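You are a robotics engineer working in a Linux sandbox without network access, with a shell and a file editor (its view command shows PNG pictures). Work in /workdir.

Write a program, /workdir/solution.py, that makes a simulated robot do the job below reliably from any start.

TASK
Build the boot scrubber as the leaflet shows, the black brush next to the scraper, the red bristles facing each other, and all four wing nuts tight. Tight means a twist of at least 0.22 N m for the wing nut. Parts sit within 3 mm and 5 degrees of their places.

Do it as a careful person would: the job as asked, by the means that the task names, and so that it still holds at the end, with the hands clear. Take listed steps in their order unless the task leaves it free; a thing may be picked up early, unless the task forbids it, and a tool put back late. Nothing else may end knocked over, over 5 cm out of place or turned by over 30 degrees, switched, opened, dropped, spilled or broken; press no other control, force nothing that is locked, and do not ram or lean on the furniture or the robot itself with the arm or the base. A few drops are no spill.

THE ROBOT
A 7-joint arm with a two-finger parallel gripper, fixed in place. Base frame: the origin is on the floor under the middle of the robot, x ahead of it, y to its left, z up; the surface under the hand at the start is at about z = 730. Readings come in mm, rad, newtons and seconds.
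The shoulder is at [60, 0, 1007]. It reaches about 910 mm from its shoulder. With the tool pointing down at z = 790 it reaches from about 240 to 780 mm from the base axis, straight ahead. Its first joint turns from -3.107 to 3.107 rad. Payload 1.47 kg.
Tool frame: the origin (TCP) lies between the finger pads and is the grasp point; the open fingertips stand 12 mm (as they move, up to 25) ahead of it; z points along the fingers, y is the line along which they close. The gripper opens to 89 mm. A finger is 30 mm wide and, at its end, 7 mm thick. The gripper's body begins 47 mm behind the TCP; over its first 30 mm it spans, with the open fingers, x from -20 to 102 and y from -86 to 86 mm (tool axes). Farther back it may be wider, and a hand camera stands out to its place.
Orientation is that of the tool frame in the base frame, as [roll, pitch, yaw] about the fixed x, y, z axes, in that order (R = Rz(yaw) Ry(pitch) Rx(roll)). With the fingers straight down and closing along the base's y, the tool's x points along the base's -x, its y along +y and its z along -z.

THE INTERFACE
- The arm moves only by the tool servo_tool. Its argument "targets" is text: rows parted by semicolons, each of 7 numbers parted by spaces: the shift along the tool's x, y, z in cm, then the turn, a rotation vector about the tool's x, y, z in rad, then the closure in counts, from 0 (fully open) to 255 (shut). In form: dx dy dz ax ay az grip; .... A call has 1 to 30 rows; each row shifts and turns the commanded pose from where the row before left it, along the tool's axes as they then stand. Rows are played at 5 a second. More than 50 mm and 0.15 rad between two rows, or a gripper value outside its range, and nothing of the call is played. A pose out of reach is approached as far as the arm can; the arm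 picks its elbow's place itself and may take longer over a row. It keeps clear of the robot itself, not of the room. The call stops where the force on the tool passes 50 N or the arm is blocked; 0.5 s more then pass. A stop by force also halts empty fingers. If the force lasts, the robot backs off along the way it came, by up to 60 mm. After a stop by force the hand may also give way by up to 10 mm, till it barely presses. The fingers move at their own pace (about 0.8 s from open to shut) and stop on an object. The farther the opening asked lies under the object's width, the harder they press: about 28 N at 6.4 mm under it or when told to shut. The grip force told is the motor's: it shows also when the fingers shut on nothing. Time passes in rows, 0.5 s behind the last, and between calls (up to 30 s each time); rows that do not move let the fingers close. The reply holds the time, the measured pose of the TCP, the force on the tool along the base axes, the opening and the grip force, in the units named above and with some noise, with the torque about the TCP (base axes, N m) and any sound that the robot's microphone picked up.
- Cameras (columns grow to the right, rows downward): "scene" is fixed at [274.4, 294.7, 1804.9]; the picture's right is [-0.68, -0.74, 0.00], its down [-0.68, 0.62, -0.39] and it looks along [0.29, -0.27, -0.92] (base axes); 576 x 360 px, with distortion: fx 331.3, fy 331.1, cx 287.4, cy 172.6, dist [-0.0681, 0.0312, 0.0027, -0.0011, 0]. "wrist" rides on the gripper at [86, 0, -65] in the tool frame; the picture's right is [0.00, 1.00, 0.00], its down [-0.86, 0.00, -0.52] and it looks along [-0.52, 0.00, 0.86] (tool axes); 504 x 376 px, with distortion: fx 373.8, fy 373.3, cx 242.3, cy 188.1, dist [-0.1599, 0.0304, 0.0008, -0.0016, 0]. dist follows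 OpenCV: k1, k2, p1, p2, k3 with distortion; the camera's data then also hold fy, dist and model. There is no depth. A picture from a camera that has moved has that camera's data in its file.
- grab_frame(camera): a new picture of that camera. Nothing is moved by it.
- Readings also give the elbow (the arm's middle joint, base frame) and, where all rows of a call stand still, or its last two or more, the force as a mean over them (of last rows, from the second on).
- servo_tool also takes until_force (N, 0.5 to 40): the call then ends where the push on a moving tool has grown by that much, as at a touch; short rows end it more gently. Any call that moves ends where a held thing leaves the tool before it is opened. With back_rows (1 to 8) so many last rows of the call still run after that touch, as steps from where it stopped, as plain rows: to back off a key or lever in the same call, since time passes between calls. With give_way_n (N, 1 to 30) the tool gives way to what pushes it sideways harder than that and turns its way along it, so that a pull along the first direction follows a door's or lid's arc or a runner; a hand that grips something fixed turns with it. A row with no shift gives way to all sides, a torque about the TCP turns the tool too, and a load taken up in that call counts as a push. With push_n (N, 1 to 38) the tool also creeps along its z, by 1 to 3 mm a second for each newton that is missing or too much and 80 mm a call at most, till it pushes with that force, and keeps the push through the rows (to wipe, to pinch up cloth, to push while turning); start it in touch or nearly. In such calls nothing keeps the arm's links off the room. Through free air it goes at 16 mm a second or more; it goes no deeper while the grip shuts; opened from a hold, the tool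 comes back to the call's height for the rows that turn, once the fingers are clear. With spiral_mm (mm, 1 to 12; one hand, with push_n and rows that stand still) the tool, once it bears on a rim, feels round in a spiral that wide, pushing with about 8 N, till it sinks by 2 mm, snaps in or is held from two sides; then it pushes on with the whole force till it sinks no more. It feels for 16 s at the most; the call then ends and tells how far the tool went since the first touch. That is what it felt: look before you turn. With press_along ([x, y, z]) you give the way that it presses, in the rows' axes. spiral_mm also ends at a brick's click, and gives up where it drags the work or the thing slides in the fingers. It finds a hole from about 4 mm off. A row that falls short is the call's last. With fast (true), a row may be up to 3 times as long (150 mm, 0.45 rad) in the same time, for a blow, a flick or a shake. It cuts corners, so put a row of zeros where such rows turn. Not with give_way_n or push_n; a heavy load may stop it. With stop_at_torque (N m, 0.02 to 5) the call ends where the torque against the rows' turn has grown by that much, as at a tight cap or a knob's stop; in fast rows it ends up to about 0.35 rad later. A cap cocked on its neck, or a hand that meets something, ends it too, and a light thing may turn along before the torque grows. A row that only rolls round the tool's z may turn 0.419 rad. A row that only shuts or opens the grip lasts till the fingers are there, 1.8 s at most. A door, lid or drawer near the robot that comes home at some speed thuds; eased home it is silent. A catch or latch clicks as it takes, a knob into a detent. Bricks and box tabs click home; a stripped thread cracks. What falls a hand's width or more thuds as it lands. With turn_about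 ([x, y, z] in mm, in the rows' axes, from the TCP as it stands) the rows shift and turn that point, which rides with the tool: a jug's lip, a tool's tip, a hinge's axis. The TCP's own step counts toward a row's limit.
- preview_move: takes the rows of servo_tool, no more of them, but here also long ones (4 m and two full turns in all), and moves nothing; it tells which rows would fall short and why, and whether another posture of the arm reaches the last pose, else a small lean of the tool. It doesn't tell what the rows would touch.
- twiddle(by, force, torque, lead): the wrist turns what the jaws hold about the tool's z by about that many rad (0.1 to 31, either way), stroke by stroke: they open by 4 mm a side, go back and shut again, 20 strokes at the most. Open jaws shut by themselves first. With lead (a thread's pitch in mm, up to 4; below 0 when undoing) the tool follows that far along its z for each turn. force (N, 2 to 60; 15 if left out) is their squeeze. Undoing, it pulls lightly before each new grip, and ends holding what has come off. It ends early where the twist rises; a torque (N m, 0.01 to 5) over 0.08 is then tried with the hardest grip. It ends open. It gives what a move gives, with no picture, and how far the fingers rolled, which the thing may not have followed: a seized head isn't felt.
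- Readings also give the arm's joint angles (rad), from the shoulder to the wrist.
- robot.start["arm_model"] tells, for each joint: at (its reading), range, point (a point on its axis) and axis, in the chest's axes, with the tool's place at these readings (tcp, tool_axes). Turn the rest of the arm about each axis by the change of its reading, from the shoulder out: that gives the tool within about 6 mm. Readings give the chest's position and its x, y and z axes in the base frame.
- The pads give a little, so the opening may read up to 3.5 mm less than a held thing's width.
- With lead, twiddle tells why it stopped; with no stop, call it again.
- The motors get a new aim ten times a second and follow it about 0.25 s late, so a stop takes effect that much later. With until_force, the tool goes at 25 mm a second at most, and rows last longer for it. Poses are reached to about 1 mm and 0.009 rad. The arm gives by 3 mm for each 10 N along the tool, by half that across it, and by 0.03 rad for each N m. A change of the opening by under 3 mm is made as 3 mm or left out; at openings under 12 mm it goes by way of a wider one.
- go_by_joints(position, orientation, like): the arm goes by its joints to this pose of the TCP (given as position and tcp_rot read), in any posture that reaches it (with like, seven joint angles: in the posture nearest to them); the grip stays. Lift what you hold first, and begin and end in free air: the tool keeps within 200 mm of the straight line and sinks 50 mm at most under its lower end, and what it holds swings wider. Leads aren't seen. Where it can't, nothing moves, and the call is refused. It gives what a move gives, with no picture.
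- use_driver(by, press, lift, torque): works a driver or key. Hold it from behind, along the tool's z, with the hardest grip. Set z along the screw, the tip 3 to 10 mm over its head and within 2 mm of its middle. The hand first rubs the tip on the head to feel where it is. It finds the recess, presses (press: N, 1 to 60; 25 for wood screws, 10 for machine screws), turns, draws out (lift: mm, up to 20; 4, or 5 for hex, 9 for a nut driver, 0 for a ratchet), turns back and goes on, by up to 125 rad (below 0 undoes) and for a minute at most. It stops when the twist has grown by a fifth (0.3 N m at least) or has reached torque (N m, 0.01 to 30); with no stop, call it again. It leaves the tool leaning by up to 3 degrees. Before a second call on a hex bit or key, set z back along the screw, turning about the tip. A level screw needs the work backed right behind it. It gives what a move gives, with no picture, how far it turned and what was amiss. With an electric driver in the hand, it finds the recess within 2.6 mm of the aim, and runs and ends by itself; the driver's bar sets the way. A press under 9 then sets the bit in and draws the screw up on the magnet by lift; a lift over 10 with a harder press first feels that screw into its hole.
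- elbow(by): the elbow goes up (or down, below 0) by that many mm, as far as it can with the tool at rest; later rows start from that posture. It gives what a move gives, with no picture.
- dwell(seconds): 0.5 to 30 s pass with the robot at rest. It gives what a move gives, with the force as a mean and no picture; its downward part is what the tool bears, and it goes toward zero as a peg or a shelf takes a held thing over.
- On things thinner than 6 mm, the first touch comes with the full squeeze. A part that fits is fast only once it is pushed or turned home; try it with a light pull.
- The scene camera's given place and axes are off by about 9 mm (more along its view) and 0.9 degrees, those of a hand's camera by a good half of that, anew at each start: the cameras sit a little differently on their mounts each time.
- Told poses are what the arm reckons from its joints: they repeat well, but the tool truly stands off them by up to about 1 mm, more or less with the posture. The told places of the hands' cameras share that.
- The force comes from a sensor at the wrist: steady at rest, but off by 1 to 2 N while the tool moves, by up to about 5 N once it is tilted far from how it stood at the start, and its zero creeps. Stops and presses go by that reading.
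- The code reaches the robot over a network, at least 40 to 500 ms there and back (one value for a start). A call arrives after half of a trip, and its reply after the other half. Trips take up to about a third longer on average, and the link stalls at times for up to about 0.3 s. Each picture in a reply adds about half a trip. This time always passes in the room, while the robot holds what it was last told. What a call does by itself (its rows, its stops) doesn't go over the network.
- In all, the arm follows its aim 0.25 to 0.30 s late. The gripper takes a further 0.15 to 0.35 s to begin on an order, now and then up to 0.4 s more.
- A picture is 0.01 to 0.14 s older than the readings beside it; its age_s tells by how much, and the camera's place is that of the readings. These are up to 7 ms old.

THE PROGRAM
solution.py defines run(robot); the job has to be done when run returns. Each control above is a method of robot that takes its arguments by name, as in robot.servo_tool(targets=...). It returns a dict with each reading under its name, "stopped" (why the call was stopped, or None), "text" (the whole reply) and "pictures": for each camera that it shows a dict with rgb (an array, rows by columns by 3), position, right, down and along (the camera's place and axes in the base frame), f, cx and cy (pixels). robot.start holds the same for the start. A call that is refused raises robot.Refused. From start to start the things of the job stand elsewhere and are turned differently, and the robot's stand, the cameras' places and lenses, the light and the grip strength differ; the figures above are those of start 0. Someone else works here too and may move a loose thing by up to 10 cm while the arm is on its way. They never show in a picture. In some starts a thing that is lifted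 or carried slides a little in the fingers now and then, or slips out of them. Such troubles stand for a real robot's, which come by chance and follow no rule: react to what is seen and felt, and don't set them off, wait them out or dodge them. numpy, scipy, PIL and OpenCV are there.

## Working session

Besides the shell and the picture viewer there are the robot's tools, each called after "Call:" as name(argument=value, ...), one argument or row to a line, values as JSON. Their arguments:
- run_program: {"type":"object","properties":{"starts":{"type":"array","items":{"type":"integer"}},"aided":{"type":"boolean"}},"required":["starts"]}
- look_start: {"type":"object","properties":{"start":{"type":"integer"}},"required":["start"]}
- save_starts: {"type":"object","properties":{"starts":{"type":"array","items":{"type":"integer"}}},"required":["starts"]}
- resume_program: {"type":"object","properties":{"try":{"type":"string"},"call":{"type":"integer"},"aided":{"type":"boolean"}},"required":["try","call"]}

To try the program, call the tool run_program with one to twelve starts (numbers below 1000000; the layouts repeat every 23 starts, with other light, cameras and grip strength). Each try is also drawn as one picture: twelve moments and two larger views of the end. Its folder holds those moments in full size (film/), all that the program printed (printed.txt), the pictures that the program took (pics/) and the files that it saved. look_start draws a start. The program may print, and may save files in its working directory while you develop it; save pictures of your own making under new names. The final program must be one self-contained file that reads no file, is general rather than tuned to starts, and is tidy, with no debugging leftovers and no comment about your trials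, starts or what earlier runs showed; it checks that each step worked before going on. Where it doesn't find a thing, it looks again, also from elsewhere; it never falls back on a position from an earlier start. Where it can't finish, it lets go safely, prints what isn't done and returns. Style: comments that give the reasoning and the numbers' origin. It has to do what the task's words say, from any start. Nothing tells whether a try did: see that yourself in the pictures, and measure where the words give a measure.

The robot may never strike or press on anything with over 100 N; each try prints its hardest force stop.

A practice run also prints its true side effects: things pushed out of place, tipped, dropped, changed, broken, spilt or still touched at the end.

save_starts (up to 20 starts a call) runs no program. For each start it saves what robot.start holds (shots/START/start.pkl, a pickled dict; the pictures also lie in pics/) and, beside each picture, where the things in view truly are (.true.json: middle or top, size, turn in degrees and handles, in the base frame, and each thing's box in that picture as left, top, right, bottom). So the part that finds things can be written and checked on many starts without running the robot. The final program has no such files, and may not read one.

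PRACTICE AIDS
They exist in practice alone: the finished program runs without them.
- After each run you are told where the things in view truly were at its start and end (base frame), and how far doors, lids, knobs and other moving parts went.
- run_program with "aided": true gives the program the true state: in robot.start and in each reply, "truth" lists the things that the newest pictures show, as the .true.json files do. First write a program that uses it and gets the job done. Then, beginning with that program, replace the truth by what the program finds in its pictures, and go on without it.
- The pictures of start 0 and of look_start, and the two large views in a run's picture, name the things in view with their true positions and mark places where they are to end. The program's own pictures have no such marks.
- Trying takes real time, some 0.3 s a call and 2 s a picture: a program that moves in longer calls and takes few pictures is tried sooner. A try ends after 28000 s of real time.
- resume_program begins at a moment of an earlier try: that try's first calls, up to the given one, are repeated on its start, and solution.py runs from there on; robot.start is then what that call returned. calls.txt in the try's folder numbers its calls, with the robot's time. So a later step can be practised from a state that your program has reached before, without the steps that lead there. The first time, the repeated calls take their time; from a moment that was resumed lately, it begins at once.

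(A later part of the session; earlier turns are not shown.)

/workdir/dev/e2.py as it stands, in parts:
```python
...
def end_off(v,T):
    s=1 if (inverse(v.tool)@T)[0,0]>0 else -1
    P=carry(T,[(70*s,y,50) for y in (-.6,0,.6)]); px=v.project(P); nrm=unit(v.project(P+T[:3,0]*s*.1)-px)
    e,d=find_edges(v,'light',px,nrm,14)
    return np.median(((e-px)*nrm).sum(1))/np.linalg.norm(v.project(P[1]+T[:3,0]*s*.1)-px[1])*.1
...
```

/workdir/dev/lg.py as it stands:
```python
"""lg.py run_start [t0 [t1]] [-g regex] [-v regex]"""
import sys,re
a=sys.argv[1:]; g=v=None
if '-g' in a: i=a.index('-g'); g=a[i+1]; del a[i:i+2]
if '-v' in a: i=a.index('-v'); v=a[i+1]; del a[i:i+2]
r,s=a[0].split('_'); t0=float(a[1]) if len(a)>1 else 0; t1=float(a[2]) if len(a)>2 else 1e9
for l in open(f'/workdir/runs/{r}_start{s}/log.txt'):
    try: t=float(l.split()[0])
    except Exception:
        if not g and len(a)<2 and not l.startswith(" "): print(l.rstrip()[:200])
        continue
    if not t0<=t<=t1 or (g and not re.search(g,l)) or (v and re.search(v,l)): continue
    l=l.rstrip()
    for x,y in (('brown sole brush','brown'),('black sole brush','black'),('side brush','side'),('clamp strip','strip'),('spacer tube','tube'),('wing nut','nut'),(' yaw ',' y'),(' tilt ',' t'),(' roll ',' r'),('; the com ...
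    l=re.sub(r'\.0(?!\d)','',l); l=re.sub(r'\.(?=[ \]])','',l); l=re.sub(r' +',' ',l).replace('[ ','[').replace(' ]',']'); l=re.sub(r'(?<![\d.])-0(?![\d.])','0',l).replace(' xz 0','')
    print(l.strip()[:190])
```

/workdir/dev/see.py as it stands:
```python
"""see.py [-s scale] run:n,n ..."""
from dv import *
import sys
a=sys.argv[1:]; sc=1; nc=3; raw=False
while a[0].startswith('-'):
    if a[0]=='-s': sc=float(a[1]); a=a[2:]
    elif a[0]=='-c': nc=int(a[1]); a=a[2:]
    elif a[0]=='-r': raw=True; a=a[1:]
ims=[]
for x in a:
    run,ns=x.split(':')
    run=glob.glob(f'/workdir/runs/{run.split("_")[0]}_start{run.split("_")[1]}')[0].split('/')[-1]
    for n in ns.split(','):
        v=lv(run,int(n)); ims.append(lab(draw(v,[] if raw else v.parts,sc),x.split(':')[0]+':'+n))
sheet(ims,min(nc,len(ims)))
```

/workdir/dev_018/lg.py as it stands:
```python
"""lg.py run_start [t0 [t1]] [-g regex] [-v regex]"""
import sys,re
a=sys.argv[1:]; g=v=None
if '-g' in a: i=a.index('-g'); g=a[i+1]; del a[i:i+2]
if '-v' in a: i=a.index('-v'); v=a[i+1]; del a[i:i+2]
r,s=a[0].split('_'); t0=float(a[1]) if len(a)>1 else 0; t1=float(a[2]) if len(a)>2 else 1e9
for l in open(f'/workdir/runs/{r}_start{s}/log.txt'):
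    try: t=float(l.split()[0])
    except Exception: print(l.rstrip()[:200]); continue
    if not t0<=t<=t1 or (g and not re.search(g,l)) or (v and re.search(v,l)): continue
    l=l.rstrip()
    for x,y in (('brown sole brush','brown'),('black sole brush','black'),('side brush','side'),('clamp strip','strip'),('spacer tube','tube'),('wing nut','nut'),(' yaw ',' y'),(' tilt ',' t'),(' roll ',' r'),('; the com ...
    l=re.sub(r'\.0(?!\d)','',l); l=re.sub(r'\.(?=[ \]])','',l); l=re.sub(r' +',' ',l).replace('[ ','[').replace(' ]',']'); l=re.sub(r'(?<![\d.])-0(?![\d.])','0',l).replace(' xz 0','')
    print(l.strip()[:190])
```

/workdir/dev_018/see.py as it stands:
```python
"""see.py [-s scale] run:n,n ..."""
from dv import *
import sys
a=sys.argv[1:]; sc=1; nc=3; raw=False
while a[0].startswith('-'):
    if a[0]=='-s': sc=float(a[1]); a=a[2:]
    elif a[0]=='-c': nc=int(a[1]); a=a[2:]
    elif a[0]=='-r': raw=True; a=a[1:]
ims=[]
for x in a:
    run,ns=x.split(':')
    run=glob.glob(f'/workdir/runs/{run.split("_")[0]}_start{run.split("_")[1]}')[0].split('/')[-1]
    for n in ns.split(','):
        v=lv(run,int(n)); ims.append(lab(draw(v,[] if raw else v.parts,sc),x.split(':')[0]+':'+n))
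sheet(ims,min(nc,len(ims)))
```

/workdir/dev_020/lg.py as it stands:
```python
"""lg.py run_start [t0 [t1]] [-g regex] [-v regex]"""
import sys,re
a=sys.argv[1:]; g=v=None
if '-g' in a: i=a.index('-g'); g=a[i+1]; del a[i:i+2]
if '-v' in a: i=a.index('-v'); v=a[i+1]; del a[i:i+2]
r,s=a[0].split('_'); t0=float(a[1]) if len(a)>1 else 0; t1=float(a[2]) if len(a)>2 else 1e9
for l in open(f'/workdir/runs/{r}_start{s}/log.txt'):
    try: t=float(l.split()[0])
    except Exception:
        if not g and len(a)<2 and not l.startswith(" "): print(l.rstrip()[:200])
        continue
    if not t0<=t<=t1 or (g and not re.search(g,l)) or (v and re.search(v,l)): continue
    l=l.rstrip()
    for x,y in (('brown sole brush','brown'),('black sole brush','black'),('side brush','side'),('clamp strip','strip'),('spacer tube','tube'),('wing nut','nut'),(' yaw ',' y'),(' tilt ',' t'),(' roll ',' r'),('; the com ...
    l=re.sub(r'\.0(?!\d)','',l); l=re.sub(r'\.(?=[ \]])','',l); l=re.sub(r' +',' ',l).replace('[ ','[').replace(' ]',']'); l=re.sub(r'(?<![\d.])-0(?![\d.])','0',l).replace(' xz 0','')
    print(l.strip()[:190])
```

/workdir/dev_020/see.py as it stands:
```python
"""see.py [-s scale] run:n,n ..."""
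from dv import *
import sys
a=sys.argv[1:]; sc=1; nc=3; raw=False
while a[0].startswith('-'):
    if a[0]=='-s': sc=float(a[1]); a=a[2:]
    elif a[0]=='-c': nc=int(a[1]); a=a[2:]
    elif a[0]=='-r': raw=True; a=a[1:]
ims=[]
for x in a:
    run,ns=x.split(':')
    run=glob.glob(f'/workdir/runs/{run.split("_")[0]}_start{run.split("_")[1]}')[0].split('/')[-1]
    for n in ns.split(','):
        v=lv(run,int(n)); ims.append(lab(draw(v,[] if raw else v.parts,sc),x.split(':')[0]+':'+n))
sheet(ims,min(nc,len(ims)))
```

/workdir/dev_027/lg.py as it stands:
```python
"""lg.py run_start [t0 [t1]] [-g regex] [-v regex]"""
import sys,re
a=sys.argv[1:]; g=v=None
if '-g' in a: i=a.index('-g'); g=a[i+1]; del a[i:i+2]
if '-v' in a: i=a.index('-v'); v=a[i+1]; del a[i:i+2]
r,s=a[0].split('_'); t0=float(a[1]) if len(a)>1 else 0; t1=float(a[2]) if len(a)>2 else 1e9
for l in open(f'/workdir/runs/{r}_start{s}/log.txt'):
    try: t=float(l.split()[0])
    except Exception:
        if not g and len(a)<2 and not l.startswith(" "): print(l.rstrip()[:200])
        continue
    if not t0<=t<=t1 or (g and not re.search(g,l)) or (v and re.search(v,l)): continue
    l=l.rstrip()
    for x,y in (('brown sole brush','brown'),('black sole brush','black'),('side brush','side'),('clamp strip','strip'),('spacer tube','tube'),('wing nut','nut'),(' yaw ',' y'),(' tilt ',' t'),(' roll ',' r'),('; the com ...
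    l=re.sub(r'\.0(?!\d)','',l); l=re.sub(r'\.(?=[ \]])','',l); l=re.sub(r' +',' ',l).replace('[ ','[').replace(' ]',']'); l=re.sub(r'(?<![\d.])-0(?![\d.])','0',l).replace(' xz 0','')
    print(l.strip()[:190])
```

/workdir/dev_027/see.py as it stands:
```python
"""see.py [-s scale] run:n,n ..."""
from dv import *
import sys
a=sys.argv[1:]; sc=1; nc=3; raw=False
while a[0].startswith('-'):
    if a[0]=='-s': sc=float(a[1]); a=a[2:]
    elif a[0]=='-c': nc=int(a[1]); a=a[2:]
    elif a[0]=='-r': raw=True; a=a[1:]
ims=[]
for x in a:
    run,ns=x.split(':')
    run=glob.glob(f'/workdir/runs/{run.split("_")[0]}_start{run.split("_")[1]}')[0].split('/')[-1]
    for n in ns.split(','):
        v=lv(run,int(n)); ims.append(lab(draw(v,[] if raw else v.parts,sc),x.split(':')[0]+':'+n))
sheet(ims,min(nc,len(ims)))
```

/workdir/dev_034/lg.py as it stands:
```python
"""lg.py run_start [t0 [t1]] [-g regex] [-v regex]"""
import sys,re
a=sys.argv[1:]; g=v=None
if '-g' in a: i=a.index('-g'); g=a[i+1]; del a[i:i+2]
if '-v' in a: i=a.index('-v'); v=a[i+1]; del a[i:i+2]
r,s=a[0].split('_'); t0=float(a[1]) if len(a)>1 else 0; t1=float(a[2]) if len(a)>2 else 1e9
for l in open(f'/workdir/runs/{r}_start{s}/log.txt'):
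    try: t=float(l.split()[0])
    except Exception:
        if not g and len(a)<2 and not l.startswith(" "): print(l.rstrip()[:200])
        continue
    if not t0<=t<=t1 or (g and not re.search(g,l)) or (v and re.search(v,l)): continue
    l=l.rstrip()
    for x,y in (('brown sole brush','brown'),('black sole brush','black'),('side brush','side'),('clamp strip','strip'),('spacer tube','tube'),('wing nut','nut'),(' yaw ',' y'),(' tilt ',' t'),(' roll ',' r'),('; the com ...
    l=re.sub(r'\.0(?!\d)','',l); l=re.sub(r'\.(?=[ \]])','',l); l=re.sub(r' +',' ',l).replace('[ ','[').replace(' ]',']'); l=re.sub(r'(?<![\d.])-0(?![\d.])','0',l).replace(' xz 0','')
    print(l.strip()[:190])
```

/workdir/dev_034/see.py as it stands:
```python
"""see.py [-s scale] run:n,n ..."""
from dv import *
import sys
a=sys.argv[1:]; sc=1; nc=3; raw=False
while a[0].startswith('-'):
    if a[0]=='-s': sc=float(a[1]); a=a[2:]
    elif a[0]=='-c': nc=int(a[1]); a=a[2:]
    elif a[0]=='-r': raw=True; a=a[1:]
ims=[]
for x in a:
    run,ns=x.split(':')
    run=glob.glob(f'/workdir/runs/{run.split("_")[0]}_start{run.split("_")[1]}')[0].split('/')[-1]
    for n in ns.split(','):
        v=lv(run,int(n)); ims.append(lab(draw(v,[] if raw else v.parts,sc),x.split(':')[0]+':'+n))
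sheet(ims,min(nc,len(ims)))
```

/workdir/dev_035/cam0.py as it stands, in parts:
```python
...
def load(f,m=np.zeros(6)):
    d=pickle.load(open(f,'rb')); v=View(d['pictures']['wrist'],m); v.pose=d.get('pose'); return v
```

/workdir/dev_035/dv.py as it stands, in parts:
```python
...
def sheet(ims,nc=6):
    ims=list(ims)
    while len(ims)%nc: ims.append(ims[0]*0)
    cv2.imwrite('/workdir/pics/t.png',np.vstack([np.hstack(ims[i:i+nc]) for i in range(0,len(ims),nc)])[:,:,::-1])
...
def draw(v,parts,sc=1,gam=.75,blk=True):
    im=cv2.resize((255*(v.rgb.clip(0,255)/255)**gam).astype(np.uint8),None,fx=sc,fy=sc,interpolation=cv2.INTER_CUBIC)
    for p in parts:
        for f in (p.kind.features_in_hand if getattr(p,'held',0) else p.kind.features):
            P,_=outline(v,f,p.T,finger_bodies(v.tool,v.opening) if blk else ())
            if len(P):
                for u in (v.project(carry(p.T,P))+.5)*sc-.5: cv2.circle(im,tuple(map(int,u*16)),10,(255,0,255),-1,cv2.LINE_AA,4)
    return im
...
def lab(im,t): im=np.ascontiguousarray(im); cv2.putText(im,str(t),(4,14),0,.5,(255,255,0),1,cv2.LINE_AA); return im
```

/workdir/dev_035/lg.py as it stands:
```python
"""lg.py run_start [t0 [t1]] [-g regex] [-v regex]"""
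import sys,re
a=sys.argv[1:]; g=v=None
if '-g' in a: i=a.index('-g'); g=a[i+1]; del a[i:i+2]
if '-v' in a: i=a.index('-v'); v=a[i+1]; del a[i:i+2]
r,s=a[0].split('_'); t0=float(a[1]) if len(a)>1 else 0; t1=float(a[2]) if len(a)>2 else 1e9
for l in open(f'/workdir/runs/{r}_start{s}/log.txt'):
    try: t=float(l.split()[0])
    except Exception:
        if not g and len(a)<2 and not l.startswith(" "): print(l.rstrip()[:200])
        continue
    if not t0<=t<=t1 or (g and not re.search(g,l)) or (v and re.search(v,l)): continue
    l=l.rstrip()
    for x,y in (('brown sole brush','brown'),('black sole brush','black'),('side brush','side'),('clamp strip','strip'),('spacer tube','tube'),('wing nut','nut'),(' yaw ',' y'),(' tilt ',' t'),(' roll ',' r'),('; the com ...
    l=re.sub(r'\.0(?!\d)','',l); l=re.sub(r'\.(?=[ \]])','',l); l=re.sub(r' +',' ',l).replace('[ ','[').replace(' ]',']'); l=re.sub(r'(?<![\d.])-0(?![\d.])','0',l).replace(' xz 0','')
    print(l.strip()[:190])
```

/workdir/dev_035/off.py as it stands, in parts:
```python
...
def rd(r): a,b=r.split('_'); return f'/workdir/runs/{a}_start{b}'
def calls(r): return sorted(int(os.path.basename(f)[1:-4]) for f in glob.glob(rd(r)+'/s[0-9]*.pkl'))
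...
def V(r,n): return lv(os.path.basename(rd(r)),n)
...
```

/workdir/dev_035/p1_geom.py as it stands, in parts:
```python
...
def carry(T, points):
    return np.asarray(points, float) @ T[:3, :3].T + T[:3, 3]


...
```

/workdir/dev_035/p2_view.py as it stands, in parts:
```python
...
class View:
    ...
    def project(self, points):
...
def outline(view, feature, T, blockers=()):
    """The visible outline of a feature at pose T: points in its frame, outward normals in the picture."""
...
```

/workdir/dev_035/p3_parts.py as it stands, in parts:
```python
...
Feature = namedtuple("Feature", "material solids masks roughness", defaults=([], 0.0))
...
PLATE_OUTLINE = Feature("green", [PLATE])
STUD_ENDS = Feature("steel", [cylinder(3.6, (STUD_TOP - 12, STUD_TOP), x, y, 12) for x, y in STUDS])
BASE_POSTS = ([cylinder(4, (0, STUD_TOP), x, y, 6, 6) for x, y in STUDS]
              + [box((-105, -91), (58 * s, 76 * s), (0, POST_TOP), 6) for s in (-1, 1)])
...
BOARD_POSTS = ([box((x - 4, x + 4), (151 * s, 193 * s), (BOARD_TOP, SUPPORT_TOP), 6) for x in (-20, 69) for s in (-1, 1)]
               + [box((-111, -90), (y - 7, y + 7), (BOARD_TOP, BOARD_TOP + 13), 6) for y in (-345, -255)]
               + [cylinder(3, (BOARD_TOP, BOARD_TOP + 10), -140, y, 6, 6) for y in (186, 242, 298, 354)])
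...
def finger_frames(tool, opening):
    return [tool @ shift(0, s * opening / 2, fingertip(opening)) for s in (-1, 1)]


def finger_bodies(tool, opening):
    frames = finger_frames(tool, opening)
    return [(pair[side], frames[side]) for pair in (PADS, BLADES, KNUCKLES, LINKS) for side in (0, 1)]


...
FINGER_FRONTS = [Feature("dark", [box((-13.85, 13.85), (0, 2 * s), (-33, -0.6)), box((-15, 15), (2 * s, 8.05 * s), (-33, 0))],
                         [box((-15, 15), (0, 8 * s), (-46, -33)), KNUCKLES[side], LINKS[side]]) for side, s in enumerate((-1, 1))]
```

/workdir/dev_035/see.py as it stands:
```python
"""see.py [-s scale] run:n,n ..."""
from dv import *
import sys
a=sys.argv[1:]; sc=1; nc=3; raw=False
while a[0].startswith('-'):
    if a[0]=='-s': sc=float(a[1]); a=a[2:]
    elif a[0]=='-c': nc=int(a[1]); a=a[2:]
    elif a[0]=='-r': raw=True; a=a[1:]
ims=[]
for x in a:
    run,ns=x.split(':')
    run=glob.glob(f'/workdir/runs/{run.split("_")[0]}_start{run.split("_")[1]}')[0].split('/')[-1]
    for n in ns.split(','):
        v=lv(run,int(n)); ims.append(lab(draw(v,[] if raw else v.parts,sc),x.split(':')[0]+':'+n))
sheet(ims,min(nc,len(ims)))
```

```bash
cd /workdir/dev; sed -n 25,62p p2_view.py; sed -i "s/    e,d=find_edges(v,'light',px,nrm,14)/    v.score['light']=np.float32(v.rgb.min(2)\/255); e,d=find_edges(v,'light',px,nrm,14)/" e2.py; python3 e2.py 2>&1 | tail -50
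```

```text
        self.set_balance(balance)

    def set_balance(self, balance):
        """Scores from 0 to 1 for each material, once the board has its usual colour.

        They go by the ratios of the channels, which shadows hardly change. Each ramp runs from the material's
        nearest neighbour in colour (mostly the board, at g/r = 0.81 and b/g = 0.73) to the material itself.
        """
        self.rgb = self.raw * np.float32(balance)
        r, g, b = cv2.split(cv2.GaussianBlur(self.rgb, (0, 0), 0.7) + 3)
        light = (r + g + b) / 3
        glint = ramp(self.raw[..., 0], 200, 230) * ramp(g / r, 0.87, 0.92) * ramp(b / g, 0.96, 0.88)
        black = np.maximum(ramp(light, 110, 75) * ramp(g / r, 1.13, 1.06) * ramp(b / r, 0.74, 0.86),
                           ramp(light, 62, 44) * ramp(g / r, 1.32, 1.22) * ramp(g / r, 0.70, 0.77))
        brass = np.maximum(ramp(b / g, 0.60, 0.44) * ramp(g / r, 0.56, 0.64), glint * ramp(g / r, 1.08, 1.04))
        steel = ramp(b / r, 0.72, 0.90) * ramp(g / r, 1.12, 1.05)
        self.score = {
            "green": ramp(g / r, 0.88, 1.04),
            "dark": ramp(light, 85, 45),
            # The grey mat in shadow is nearly black too, so this score goes on rising with darkness.
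            "black": black * (1 + 1.2 * np.log(np.clip(80 / light, 1, 2.6))),
            "brass": brass,
            # Thin brass edges blur into the grey mat or a shiny strip; against those, being yellowish is enough.
            "yellow": brass + np.maximum(brass, ramp(b / g, 0.90, 0.72)),
            "red": ramp(g / r, 0.52, 0.42) * ramp(b / g, 0.60, 0.72),
            "brown": ramp(g / r, 0.79, 0.73) * ramp(g / r, 0.48, 0.56) * ramp(b / g, 0.58, 0.68) * ramp(r, 150, 120),
            "wood": ramp(g / r, 0.98, 0.90) * ramp(g / r, 0.62, 0.72) * ramp(light, 35, 60),
            "pale": ramp(b / g - light / 1300, 0.66, 0.61) * ramp(g / r, 0.72, 0.77) * ramp(g / r, 0.94, 0.89),
            "steel": steel,
            # On something grey, flat steel only stands out where it mirrors the ceiling's light.
            "mirror": steel * (1 + ramp(light, 175, 225)),
            "shade": -np.log(light),
        }

    @property
    def camera(self):
        return self.tool @ self.mount

025_112     2.0   0.3   0.0   0.0  0.80 |   0.0   0.0  0.78 |   0.0   0.0  0.78 |
025_94     -0.9  -0.1   0.1   0.0  0.69 |   0.0  -0.0  0.58 |   0.0  -0.0  0.58 |
025_97     -1.6   0.6   0.1   0.6  0.90 |  -0.0   0.1  0.89 |  -0.1  -0.1  0.87 |
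027_122    -0.5  -0.0   0.0  -0.0 -0.52 |  -0.0   0.0  0.55 |  -0.0   0.0  0.55 |
030_185    -1.4   0.5   0.1   0.0  0.75 |   4.3   0.0  0.77 |   4.3   0.0  0.77 |
030_186    -1.4  -0.2   0.0  -0.2 -0.46 |   0.0  -0.0  0.50 |   0.0  -0.2 -0.51 |
030_191    -1.2   0.1   0.0  -0.0  0.66 |  -0.0   0.0  0.62 |  -0.0  -0.0  0.62 |
030_192     4.2   0.0   0.1   0.0  0.69 |  -0.0  -0.0  0.62 |  -0.0  -0.0  0.62 |
034_241    -1.8   0.0  -0.0  -0.1  0.61 |   0.0   0.0 -0.61 |   0.0   0.0 -0.58 |
034_245     6.6   1.9   5.3   0.0  0.73 |   0.0   0.0  0.73 |   0.1   0.0  0.73 |
034_249     2.1   0.9   7.6   0.0  0.84 |  -0.0   0.1  0.86 |  -0.0   0.0  0.86 |
034_252    -1.6   0.1   0.0   0.0  0.91 |   0.0  -0.0  0.86 |  -0.1  -0.7  0.89 |
035_300     4.4   1.4   5.4   0.0  0.76 |   0.1   0.0  0.78 |   0.1   0.0  0.78 |
035_301    -0.8  -0.3   0.0  -0.0  0.73 |  -0.0  -0.0  0.61 |  -0.0  -0.0  0.61 |
035_306     4.3  -0.3  10.1  -0.1  0.80 |   5.0   0.0  0.84 |   5.0  -0.0  0.84 |
035_311    -1.1   0.2   0.0   0.1  0.91 |  -0.0   0.0  0.92 |  -0.2  -1.1  0.92 |
037_1019    nan  -1.8   0.0  -1.8  0.51 |   0.0  -1.8 -0.52 |   0.0  -1.8 -0.52 |
037_1021    nan   0.1  -0.0   0.0  0.65 |  -0.4   0.9  0.68 |   0.0   0.1 -0.68 |
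[-1.12  0.03  0.05  0.01  0.86  0.    0.01  0.83 -0.   -0.    0.83] [0.42 0.23 0.24 0.27]
```

```bash
cd /workdir/dev; python3 lg.py 037_1019 0 386 | cut -c1-150 | grep -v "found \(nut\|tube\|strip\|side\)\|ways up"
```

```text
16.3 base [674.7 39.7 747.8] 0.15 0.91 mount [-2.8 5.1 0 -0.6 0.1 -0.2]
27.5 found brown [635.2 -259.7 760] y90 t0 0.85
27.5 found brown [707.6 -260.1 759.8] y90 t0 0.95
27.5 found black [821.4 -227.3 758.9] y134 t11 xz 8 1
27.5 found scraper [574.4 -259.6 765] y90 t0 0.88
27.5 fetch brown [635.2 -259.7 760] y90 t0 call 17
48.9 seen 9 brown [636.1 -259.5 759.7] y90 t0 [0.94 0.94]
54.9 seen 10 brown [636.1 -259.4 759.7] y90 t0 [0.79 0.66]
54.9 plan final y-90 t0 r0 w 40 58 cost 0 -> [686.7 39.7 747.8] y90 t0 r0
61.4 grip 40.2 off [0.3 0 0.4] f [-0.2 -0.1 -0.2]
67.8 in hand 11 [0.3 0.1 -0.1] [76 0.93] w 40.2 brown [684.3 41.9 879] y-90 t0
73.9 touch at -3.05 f [0.5 0.7 0.3] t [-3 -5 3]
76 astray [0.9 0.4 3.5] [-0.8 1.6 5.1] 7 {'until_force': 7} False
76 firmer -5.55 f [-0.8 1.6 5.1]
76 lowered [0.9 0.4 4.5] drop 4.25 f [-0.8 1.6 5.1]
78.2 astray [0.9 0.4 3.5] [-0.5 0.2 0.3] 1 {} False
84.1 pressed 0 1.01 f [-0.7 -0.1 0.6]
84.1 fetch brown [707.6 -260.1 759.8] y90 t0 call 35
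88.3 seen 12 brown [708.3 -259 759.7] y90 t0 [0.93 0.93]
94.9 seen 13 brown [708.2 -259.8 759.7] y90 t0 [0.86 0.77]
94.9 plan final y-90 t10 r0 w 40 58 cost 10 -> [748.7 39.9 747.7] y90 t10 r0
101 grip 40.2 off [-0.3 0.7 0] f [0.1 -0.1 0]
107 in hand 14 [-2.2 9.6 0] [64 0.72] w 40.2 brown [745.1 42.5 889.8] y-90 t0
114.2 lowered [0 -0.5 -4.4] drop -5.8 f [1.4 0.5 -1]
121.1 pressed 0 0.48 f [-0.4 0.1 0.6]
121.1 fetch black [821.4 -227.3 758.9] y134 t11 xz 8 call 54
124.3 seen 15 black [822 -227.3 759] y134 t11 xz 7 [0.97 0.97]
129.7 seen 16 black [822 -227.5 759.1] y134 t11 xz 7 [0.94 0.91]
135.2 seen 17 black [822 -228 759.3] y134 t11 xz 7 [0.9 0.9]
140.9 seen 18 black [822 -228 759.3] y134 t11 xz 7 [0.89 0.87]
140.9 plan stage y-42 t22 r8 w 40 58 cost 44.4 -> [404.8 -21 729.8] y54 t30 r0
147.4 grip 40.2 off [-0.2 -0.1 -0.8] f [-0.2 -0.1 0]
153.2 in hand 19 [0 0 0] [0] w 40.2 black [404.9 -18 879.8] y-126 t0
158.7 put down dz 0.91 True
161.7 fetch black [404.8 -21.1 749.6] y-126 t0 call 78
166.9 seen 20 black [404.3 -21.9 748.9] y-126 t0 [0.98 0.98]
173.3 not confirmed 21 black [404.3 -21.9 748.9] y-126 t0 [0.58 0.05]
173.3 found black [412.7 36.2 748.9] y54 t0 0.84
173.3 TROUBLE it is not where it was
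175.4 fetch black [412.7 36.2 748.9] y54 t0 call 85
178.8 seen 22 black [413.7 34.4 749] y54 t0 [0.92 0.92]
184.8 seen 23 black [412.9 33.7 748.7] y54 t0 [0.9 0.87]
184.8 plan final y-126 t10 r0 w 40 58 cost 10 -> [624.7 39.6 747.8] y90 t10 r0
192.2 grip 40.2 off [-0.4 0.4 -0.3] f [-0.6 0.1 -0.2]
199.8 in hand 24 DOUBT [0 0 0] [64 0.13 0.16] w 40.2 black [623.7 42 899.6] y-90 t0
205.4 touch at -1.13 f [-0.4 0.1 -0.1] t [-4 -4 -2]
207.7 astray [0.9 0.4 2.8] [-1.5 1.1 4.5] 8 {'until_force': 7} False
207.7 firmer -6.23 f [-1.5 1.1 4.5]
207.7 lowered [0.9 0.4 3.8] drop 3.73 f [-1.5 1.1 4.5]
209.5 astray [0.9 0.4 2.7] [-0.1 0 0.1] 1 {} False
214.6 pressed 0 6.4 f [-0.8 -0.1 1]
214.6 TROUBLE it does not sit in its place
227.7 base checked 0.95 [-0.3 0.1 0 0 0 0]
227.7 fetch black [625.6 40 770.6] y-90 t0 call 111
237.3 seen 29 black [623.6 41 766.7] y-91 t0 [0.87 0.88]
242.6 seen 30 black [623.9 34.8 766.9] y-91 t0 [0.84 0.85]
246.1 plan stage y-91 t10 r0 w 40 50 cost 77.5 -> [404.7 19 729.8] y-51 t10 r0
250.7 grip 40.2 off [0 -1 -1] f [2 1.5 1.9]
254.6 in hand 31 [-2.1 -0.2 -0.1] [64 0.9] w 40.2 black [403.4 19.2 878.7] y-51 t0
260.1 put down dz -0.06 True
263.2 fetch black [404.7 18.9 748.7] y-51 t0 call 129
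266.3 seen 32 black [403.7 20.2 748.9] y-51 t0 [0.89 0.89]
272.7 seen 33 black [402.5 21.4 748.7] y-50 t0 [0.88 0.84]
272.7 plan final y130 t10 r0 w 40 58 cost 10 -> [624.7 39.6 747.8] y90 t10 r0
280.3 grip 40.2 off [-0.2 0.2 -0.2] f [-0.5 0.3 0]
284.1 in hand 34 DOUBT [0 0 0] [64 0.48 0.61] w 40.2 black [624.3 42 879.2] y-90 t0
289.4 touch at -1.05 f [-0.2 0.4 0] t [-8 -2 -1]
291.8 astray [0.5 0.3 2.7] [-1.1 1.5 4.9] 8 {'until_force': 7} False
291.8 firmer -6.25 f [-1.1 1.5 4.9]
291.8 lowered [0.5 0.3 3.7] drop 3.81 f [-1.1 1.5 4.9]
293.5 astray [0.4 0.2 2.6] [-0.2 0.5 0.3] 1 {} False
298.8 pressed 0 6.2 f [-0.9 -0.4 0.7]
298.8 TROUBLE it does not sit in its place
312.5 base checked 0.95 [-0.2 0.1 0 0 0 0]
312.5 fetch black [625.2 39.8 770.6] y-90 t0 call 155
322.1 seen 39 black [623.7 41.4 766.8] y-90 t0 [0.87 0.87]
327.4 seen 40 black [623.7 36 766.9] y-90 t0 [0.85 0.86]
331.1 plan stage y-90 t10 r0 w 40 50 cost 77.5 -> [404.7 19 729.8] y-50 t10 r0
335.5 grip 40.2 off [0.6 -0.9 -0.9] f [2.3 -0.3 0.9]
339.1 in hand 41 [-2.2 -0.2 -0.1] [68 0.89] w 40.2 black [403 19.1 879.2] y-50 t0
344.8 put down dz -0.52 True
347.9 fetch black [404.6 19.1 748.3] y-50 t0 call 173
351.1 seen 42 black [403.3 20.3 748.9] y-51 t0 [0.88 0.88]
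357.7 seen 43 black [403.8 19.7 748.9] y-51 t0 [0.91 0.94]
357.7 plan final y-51 t10 r0 w 40 58 cost 10 -> [624.7 39.6 747.8] y90 t10 r0
365.3 grip 40.2 off [-0.5 0.2 -0.3] f [-0.9 -0.3 -0.1]
371.3 in hand 44 [-0.4 0 0] [64 0.69] w 40.2 black [622.9 42 879.5] y90 t0
377.2 lowered [0.3 0.2 4.9] drop 3.67 f [1.4 1.9 0.5]
384.3 pressed 0 0.65 f [-0.7 -0.2 0.4]
384.3 fetch scraper [574.4 -259.6 765] y90 t0 call 190
12 * len(seats) + 5 f"a {kind.name} could not be built in")
```

```bash
cd /workdir/dev; sed -n 1,24p p2_view.py; sed -n 63,84p p2_view.py; for r in ../runs/0{35,37}_start*; do echo $(basename $r) $(grep -h " base \[" $r/log.txt | head -1); done | cut -c1-130 | paste - -
```

```text
# ----------------------------------------------------------------------------------------
# Pictures of the hand camera, and fitting outlines to them
# ----------------------------------------------------------------------------------------
# The camera's stated place on the gripper; its true place is measured in every run.
STATED_MOUNT = pose((86, 0, -65), unit(np.array([[0, 1, 0], [-0.8568, 0, -0.5157], [-0.5157, 0, 0.8568]])).T)


def ramp(value, zero, one):
    return np.clip((value - zero) / (one - zero), 0, 1)


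class View:
    """A picture of the hand camera, with the pose of the tool that it was taken from."""

    def __init__(self, picture, opening, mount, balance):
        u, _, vt = np.linalg.svd(np.array([picture["right"], picture["down"], picture["along"]]).T)
        self.tool = pose(picture["position"], u @ vt) @ inverse(STATED_MOUNT)
        self.opening, self.mount = opening, mount
        self.load = []    # the bodies of a part that is in the fingers
        self.raw = picture["rgb"].astype(np.float32)
        self.size = np.array(self.raw.shape[1::-1])
        self.focal = np.array([picture["f"], picture.get("fy", picture["f"])])
        self.centre = np.array([picture["cx"], picture["cy"]])
        self.lens = np.array(picture.get("dist", np.zeros(5)), float)
    @property
    def eye(self):
        return self.camera[:3, 3]

    def project(self, points):
        q = carry(inverse(self.camera), points)
        n = q[..., :2] / np.maximum(q[..., 2:], 1.0)
        x, y = n[..., 0], n[..., 1]
        r2 = np.minimum(x * x + y * y, 2.0)
        k1, k2, p1, p2, k3 = self.lens
        bent = n * (1 + r2 * (k1 + r2 * (k2 + r2 * k3)))[..., None]
        bent += np.stack([2 * p1 * x * y + p2 * (r2 + 2 * x * x), p1 * (r2 + 2 * y * y) + 2 * p2 * x * y], -1)
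        return bent * self.focal + self.centre

    def rays(self, pixels):
        n = (np.array(pixels, float).reshape(-1, 1, 2) - self.centre) / self.focal
        n = cv2.undistortPointsIter(n, np.eye(3), self.lens, None, None, (cv2.TERM_CRITERIA_COUNT, 20, 0))
        return np.c_[n[:, 0], np.ones(len(n))] @ self.camera[:3, :3].T

    def at_height(self, pixels, z):
        rays = self.rays(pixels)
        return self.eye + rays * (z - self.eye[2]) / rays[:, 2:]
035_start299 16.7 base [675. -9.1 749. ] 0.03 0.93 mount [-4.4 1.9 1. -0.4 0.1 0.2]	035_start300 16.6 base [670.8 -55.8 748.2] 0.28 0.92 mount [ 5.1 -1. 4.8 -0.5 -0. -0.1]
035_start301 17.7 base [674.2 39.7 748.4] -0.1 0.93 mount [-1.8 0.3 -5. -0.2 0.2 0.3]	035_start302 17.4 base [ 673.8 -109.9 748.8] 0.26 0.93 mount [-0.9 0.6 -2.4 0.2 -0.3 0. ]
035_start303 16.6 base [ 673.1 -107.4 748.4] 0.04 0.92 mount [-0.9 -1.1 7. -0.2 -0.4 0.3]	035_start304 16.7 base [671.8 -59.4 748.3] 0.23 0.91 mount [ -0.9 -1. -11. -0. 0. -0.4]
035_start305 17.1 base [672.1 -58.3 749.7] 0.05 0.92 mount [ 5.9 -3.4 7.4 0.4 0.2 0.1]	035_start306 17.9 base [673.9 41.7 748.4] 0.06 0.95 mount [ 5.2 2.6 -4.3 0.6 0.4 0.3]
035_start307 16.7 base [674.4 140.5 749.1] 0.07 0.94 mount [ 5. 3.6 -3.7 0.1 0.3 -0.4]	035_start308 16.9 base [672. -6.6 748.3] 0.14 0.93 mount [ -0.1 -2.8 -13.2 -0.4 0.4 0.3]
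035_start309 15.2 base [674.2 -60.3 748.6] 0.06 0.92 mount [ 1.3 -0.7 -6.5 -0.5 -0.3 -0.2]	035_start311 18.8 base [674.6 -59.8 748.6] 0.08 0.89 mount [-2.2 -0.3 -6.8 -0.7 -0.2 -0.2]
037_start1012 17.2 base [673. -7.8 748.8] 0.07 0.92 mount [ -0.7 -3.3 -10.9 -0.2 0.1 -0.4]	037_start1013 16.5 base [671.7 -58.4 748.7] 0.22 0.92 mount [ 1. -6.5 3.3 -0. -0.1 -0. ]
037_start1014 16.6 base [674.3 41. 747.9] 0.06 0.94 mount [ 1.1 -2. -2.6 0. -0.1 -0.2]	037_start1015 18.7 base [ 672.1 -109.8 748. ] 0.1 0.91 mount [-1.5 -0.3 2.6 -0. -0.1 -0.1]
037_start1016 15.2 base [ 673. -109.5 748.5] 0.06 0.91 mount [-1.5 -7.2 -2.8 -0.3 0.5 0.7]	037_start1017 16.6 base [673.7 -59.1 748.5] 0.0 0.93 mount [ 2.4 -0.9 -2.7 -0.8 -0.2 0. ]
037_start1018 16.9 base [673.5 -61.8 747.8] -0.04 0.94 mount [ 6.3 -0.1 -7.6 0.4 0.1 -0.9]	037_start1019 16.3 base [674.7 39.7 747.8] 0.15 0.91 mount [-2.8 5.1 -0. -0.6 0.1 -0.2]
037_start1020 19.0 base [673.7 140.4 749.6] -0.0 0.93 mount [ 1.6 -1.6 0.5 -0.7 -0.2 -0.4]	037_start1021 16.1 base [672.2 -9.8 747.5] 0.06 0.94 mount [ 3.1 -1. -0.2 0.3 0.1 -0.3]
037_start1022 17.6 base [674.7 -57.3 749.2] 0.09 0.93 mount [-0.7 -1.8 0.7 -0.4 0.6 0.1]	037_start1023 16.9 base [674.2 -8.3 748.1] 0.05 0.94 mount [ 3.4 -3.7 2.7 0.3 0.2 -0.4]
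```

```bash
cd /workdir/dev; cat > e1.py <<'E'
from off import *
r='037_1019'
ims=[]
for n in (1,2,3,4):
    v=V(r,n); im=draw(v,[],1.6)
    def dots(f,T,bl,col):
        P,_=outline(v,f,T,bl)
        if len(P):
            for u in (v.project(carry(T,P))+.5)*1.6-.5: cv2.circle(im,tuple(map(int,u*16)),12,col,-1,cv2.LINE_AA,4)
    dots(PLATE_OUTLINE,v.B,finger_bodies(v.tool,v.opening),(255,0,255)); dots(STUD_ENDS,v.B,finger_bodies(v.tool,v.opening),(255,0,0))
    for s,fr in enumerate(finger_frames(v.tool,v.opening)): dots(FINGER_FRONTS[s],fr,finger_bodies(v.tool,v.opening)[1-s::2],(0,255,255))
    ims.append(lab(im,n))
sheet(ims,2)
E
python3 e1.py
```

```text
(no output)
```

View /workdir/pics/t.png

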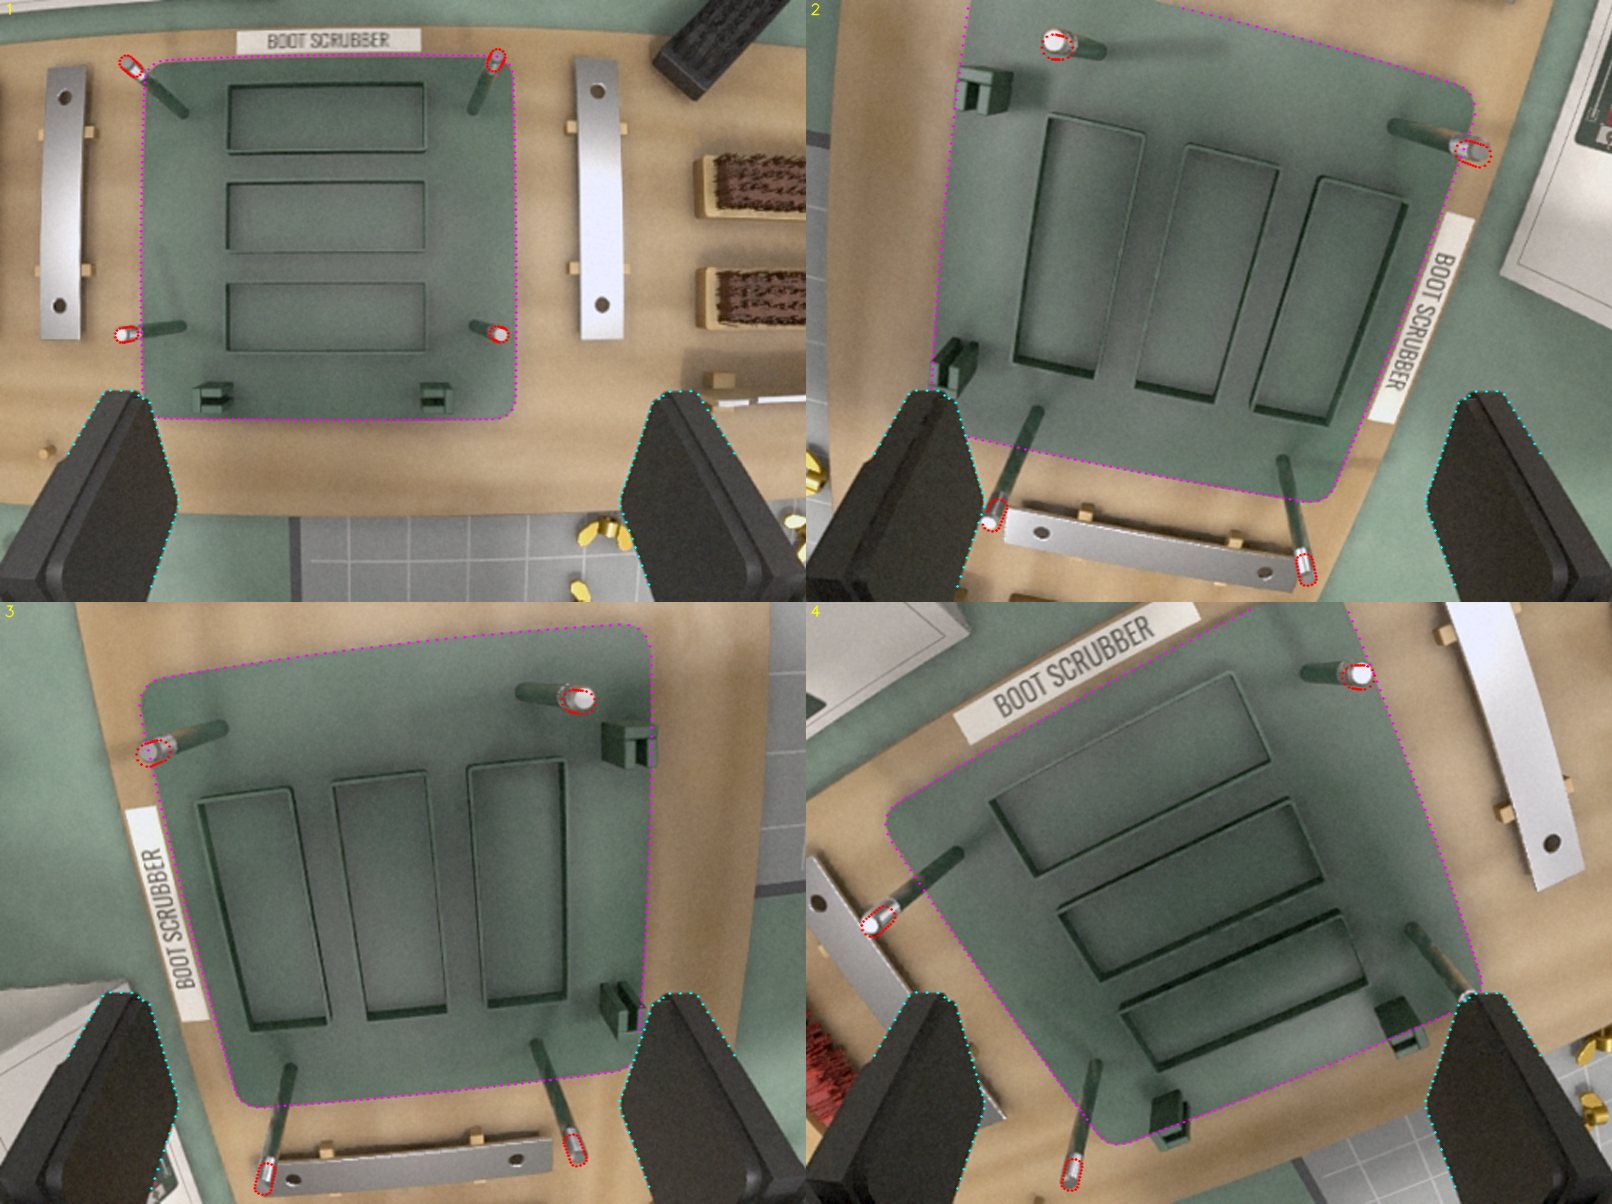

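```bash
cd /workdir/dev; python3 see.py -s 1.05 -c 3 037_1019:23,24,29,30,33,34
```

```text
(no output)
```

View /workdir/pics/t.png

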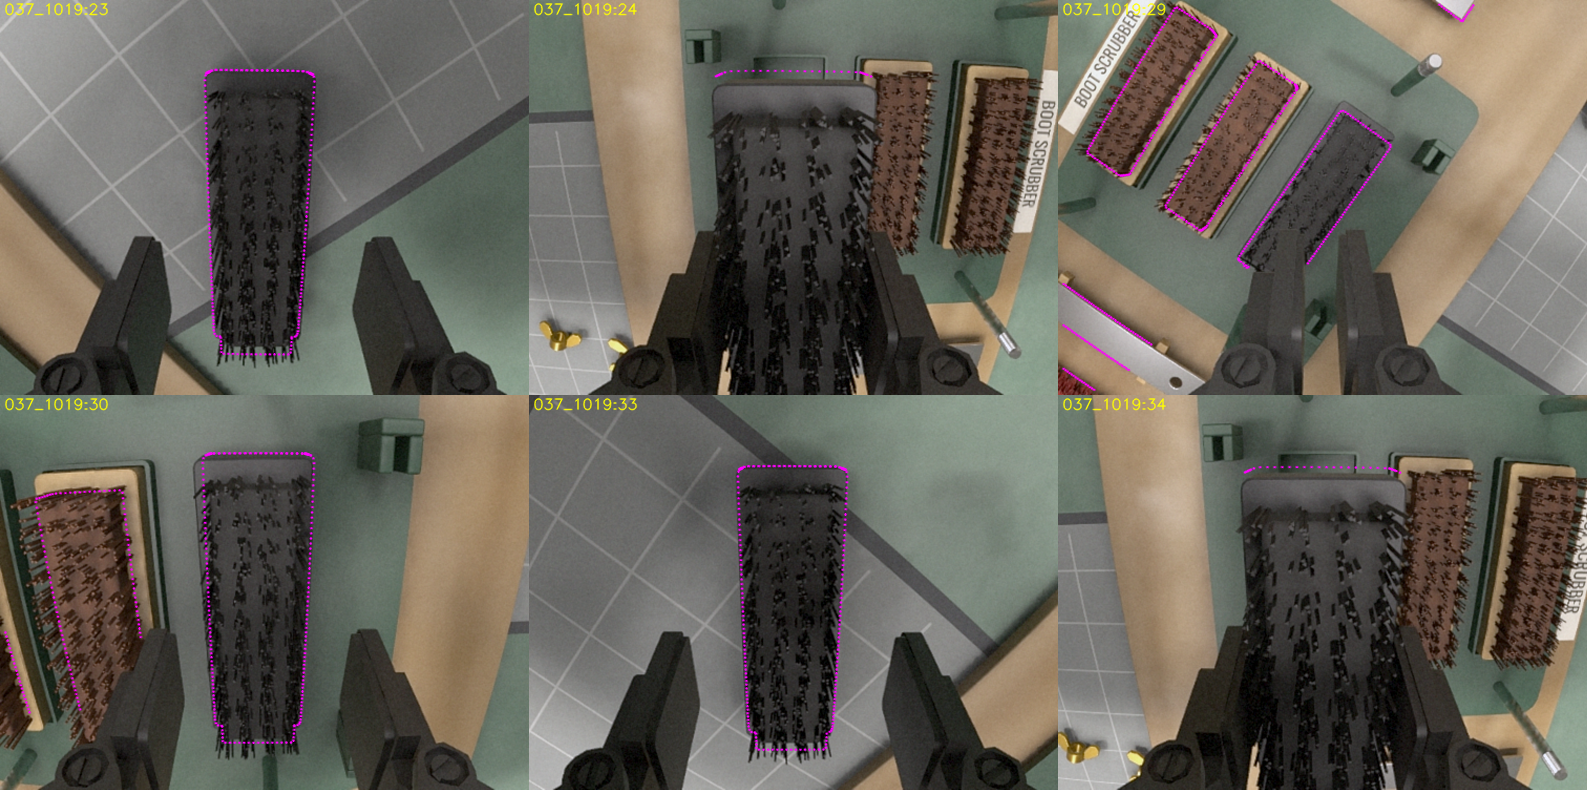

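```bash
cd /workdir/dev; cat > e1.py <<'E'
from off import *
for r in ['037_%d'%k for k in range(1012,1024)]:
    ages=[pickle.load(open(f'{rd(r)}/v{n:03d}.pkl','rb'))['picture'].get('age_s') for n in range(1,50)]
    T=[l.split() for l in open(rd(r)+'/calls.txt') if l[0].isdigit()]
    dt=[float(b[1])-float(a[1]) for a,b in zip(T,T[1:]) if b[3]=='grab_frame']
    print(r,np.percentile(ages,(0,50,100)),np.percentile(dt,(10,50,90)))
r='037_1019'
print([(n,pickle.load(open(f'{rd(r)}/v{n:03d}.pkl','rb'))['picture'].get('age_s')) for n in (10,13,23,30,33,40,43,45)])
E
python3 e1.py; grep -n "^\(8[5-9]\|9[0-9]\) " ../runs/037_start1019/trace.txt | cut -c1-190
```

```text
037_1012 [0.09 0.11 0.13] [0.2 0.3 0.3]
037_1013 [0.02 0.03 0.05] [0.1 0.2 0.2]
037_1014 [0.01 0.03 0.05] [0.1 0.2 0.2]
037_1015 [0.01 0.03 0.05] [0.3 0.4 0.4]
037_1016 [0.01 0.03 0.05] [0.  0.  0.1]
037_1017 [0.01 0.03 0.05] [0.2 0.2 0.2]
037_1018 [0.02 0.04 0.05] [0.2 0.2 0.2]
037_1019 [0.02 0.04 0.06] [0.1 0.1 0.2]
037_1020 [0.1  0.12 0.13] [0.4 0.4 0.5]
037_1021 [0.02 0.04 0.05] [0.1 0.1 0.2]
037_1022 [0.02 0.04 0.05] [0.2 0.3 0.3]
037_1023 [0.01 0.03 0.05] [0.2 0.2 0.2]
[(10, 0.045), (13, 0.026), (23, 0.037), (30, 0.035), (33, 0.032), (40, 0.027), (43, 0.055), (45, 0.03)]
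64:85 175.4 servo_tool 3 {} [399.5, -22.7, 887.2] f [-0.2, -0.1, 0.0] t [0.01, -0.04, 0.0] w 58.1 0.1 q [-0.1, -0.39, -0.04, 2.69, 0.2, 0.76, -1.23]  []
65:86 178.8 go_by_joints  {} [415.0, 30.0, 897.5] f [-0.4, 0.0, 0.2] t [0.01, -0.05, 0.01] w 58.1 0.0 q [0.14, -0.41, 0.03, 2.72, -0.28, 0.68, 1.0]  []
66:88 183.5 go_by_joints  {} [411.8, 36.6, 887.8] f [0.0, -0.2, -0.6] t [0.01, 0.0, 0.0] w 58.1 0.0 q [0.11, -0.19, 0.06, 2.46, -0.14, 0.99, 2.45]  []
67:89 184.8 servo_tool 3 {} [410.8, 36.3, 809.3] f [-0.5, 0.0, -0.5] t [-0.01, -0.06, 0.02] w 58.1 0.0 q [0.1, -0.01, 0.06, 2.55, -0.19, 0.74, 2.5]  []
68:91 190.2 servo_tool 10 {'until_force': 6} [411.2, 36.1, 760.9] f [-0.5, 0.1, -0.3] t [-0.02, -0.09, 0.02] w 58.1 0.0 q [0.1, 0.13, 0.05, 2.56, -0.24, 0.58, 2.56]  []
69:92 192.2 servo_tool 1 {} [411.1, 36.2, 761.1] f [-0.6, 0.1, -0.2] t [-0.02, -0.09, 0.02] w 40.2 22.5 q [0.1, 0.13, 0.05, 2.56, -0.24, 0.58, 2.56]  []
70:93 194.2 servo_tool 6 {} [410.5, 36.1, 912.9] f [-0.9, 0.6, -0.7] t [-0.08, -0.13, 0.02] w 40.2 22.7 q [0.11, -0.23, 0.07, 2.43, -0.13, 1.07, 2.44]  []
71:94 199.8 go_by_joints  {} [622.0, 37.5, 912.3] f [-0.3, 0.0, -0.6] t [0.0, -0.05, -0.01] w 40.2 23.0 q [-0.0, 0.36, 0.01, 1.74, 0.2, 1.05, -1.67]  []
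72:96 201.9 servo_tool 4 {} [622.2, 37.0, 804.5] f [-0.1, -0.3, -1.0] t [0.05, -0.02, 0.0] w 40.2 22.5 q [-0.01, 0.51, 0.03, 1.84, 0.23, 0.8, -1.72]  []
73:97 203.3 servo_tool 3 {'until_force': 5} [622.2, 37.1, 792.5] f [-0.3, -0.3, -1.0] t [0.05, -0.04, -0.01] w 40.2 22.5 q [-0.02, 0.54, 0.03, 1.84, 0.23, 0.77, -1.73]  []
74:98 205.4 servo_tool 10 {'until_force': 3} [622.3, 37.1, 788.1] f [-0.4, 0.1, -0.1] t [-0.04, -0.04, -0.02] w 40.2 22.8 q [-0.02, 0.55, 0.03, 1.84, 0.23, 0.76, -1.73] stopped in row 7: the
75:99 207.7 servo_tool 8 {'until_force': 7} [623.1, 37.6, 783.0] f [-1.5, 1.1, 4.5] t [-0.19, 0.01, -0.06] w 40.2 22.8 q [-0.01, 0.56, 0.03, 1.84, 0.22, 0.75, -1.72]  []
```

```bash
cd /workdir/dev; cat > e1.py <<'E'
from off import *
r='037_1019'
ims=[]
for n in (13,14,30,31,45,46):
    v=V(r,n); im=draw(v,v.parts,1.05)
    def dots(f,T,bl,col):
        P,_=outline(v,f,T,bl)
        if len(P):
            for u in (v.project(carry(T,P))+.5)*1.05-.5: cv2.circle(im,tuple(map(int,u*16)),12,col,-1,cv2.LINE_AA,4)
    fb=finger_bodies(v.tool,v.opening)
    dots(PLATE_OUTLINE,v.B,fb,(255,255,0)); dots(Feature('x',BASE_POSTS),v.B,fb,(255,0,0)); dots(Feature('x',BOARD_POSTS),v.B,fb,(255,0,0))
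    for s,fr in enumerate(finger_frames(v.tool,v.opening)): dots(FINGER_FRONTS[s],fr,fb[1-s::2],(0,255,255))
    ims.append(lab(im,n))
sheet(ims,3)
E
python3 e1.py
```

```text
(no output)
```

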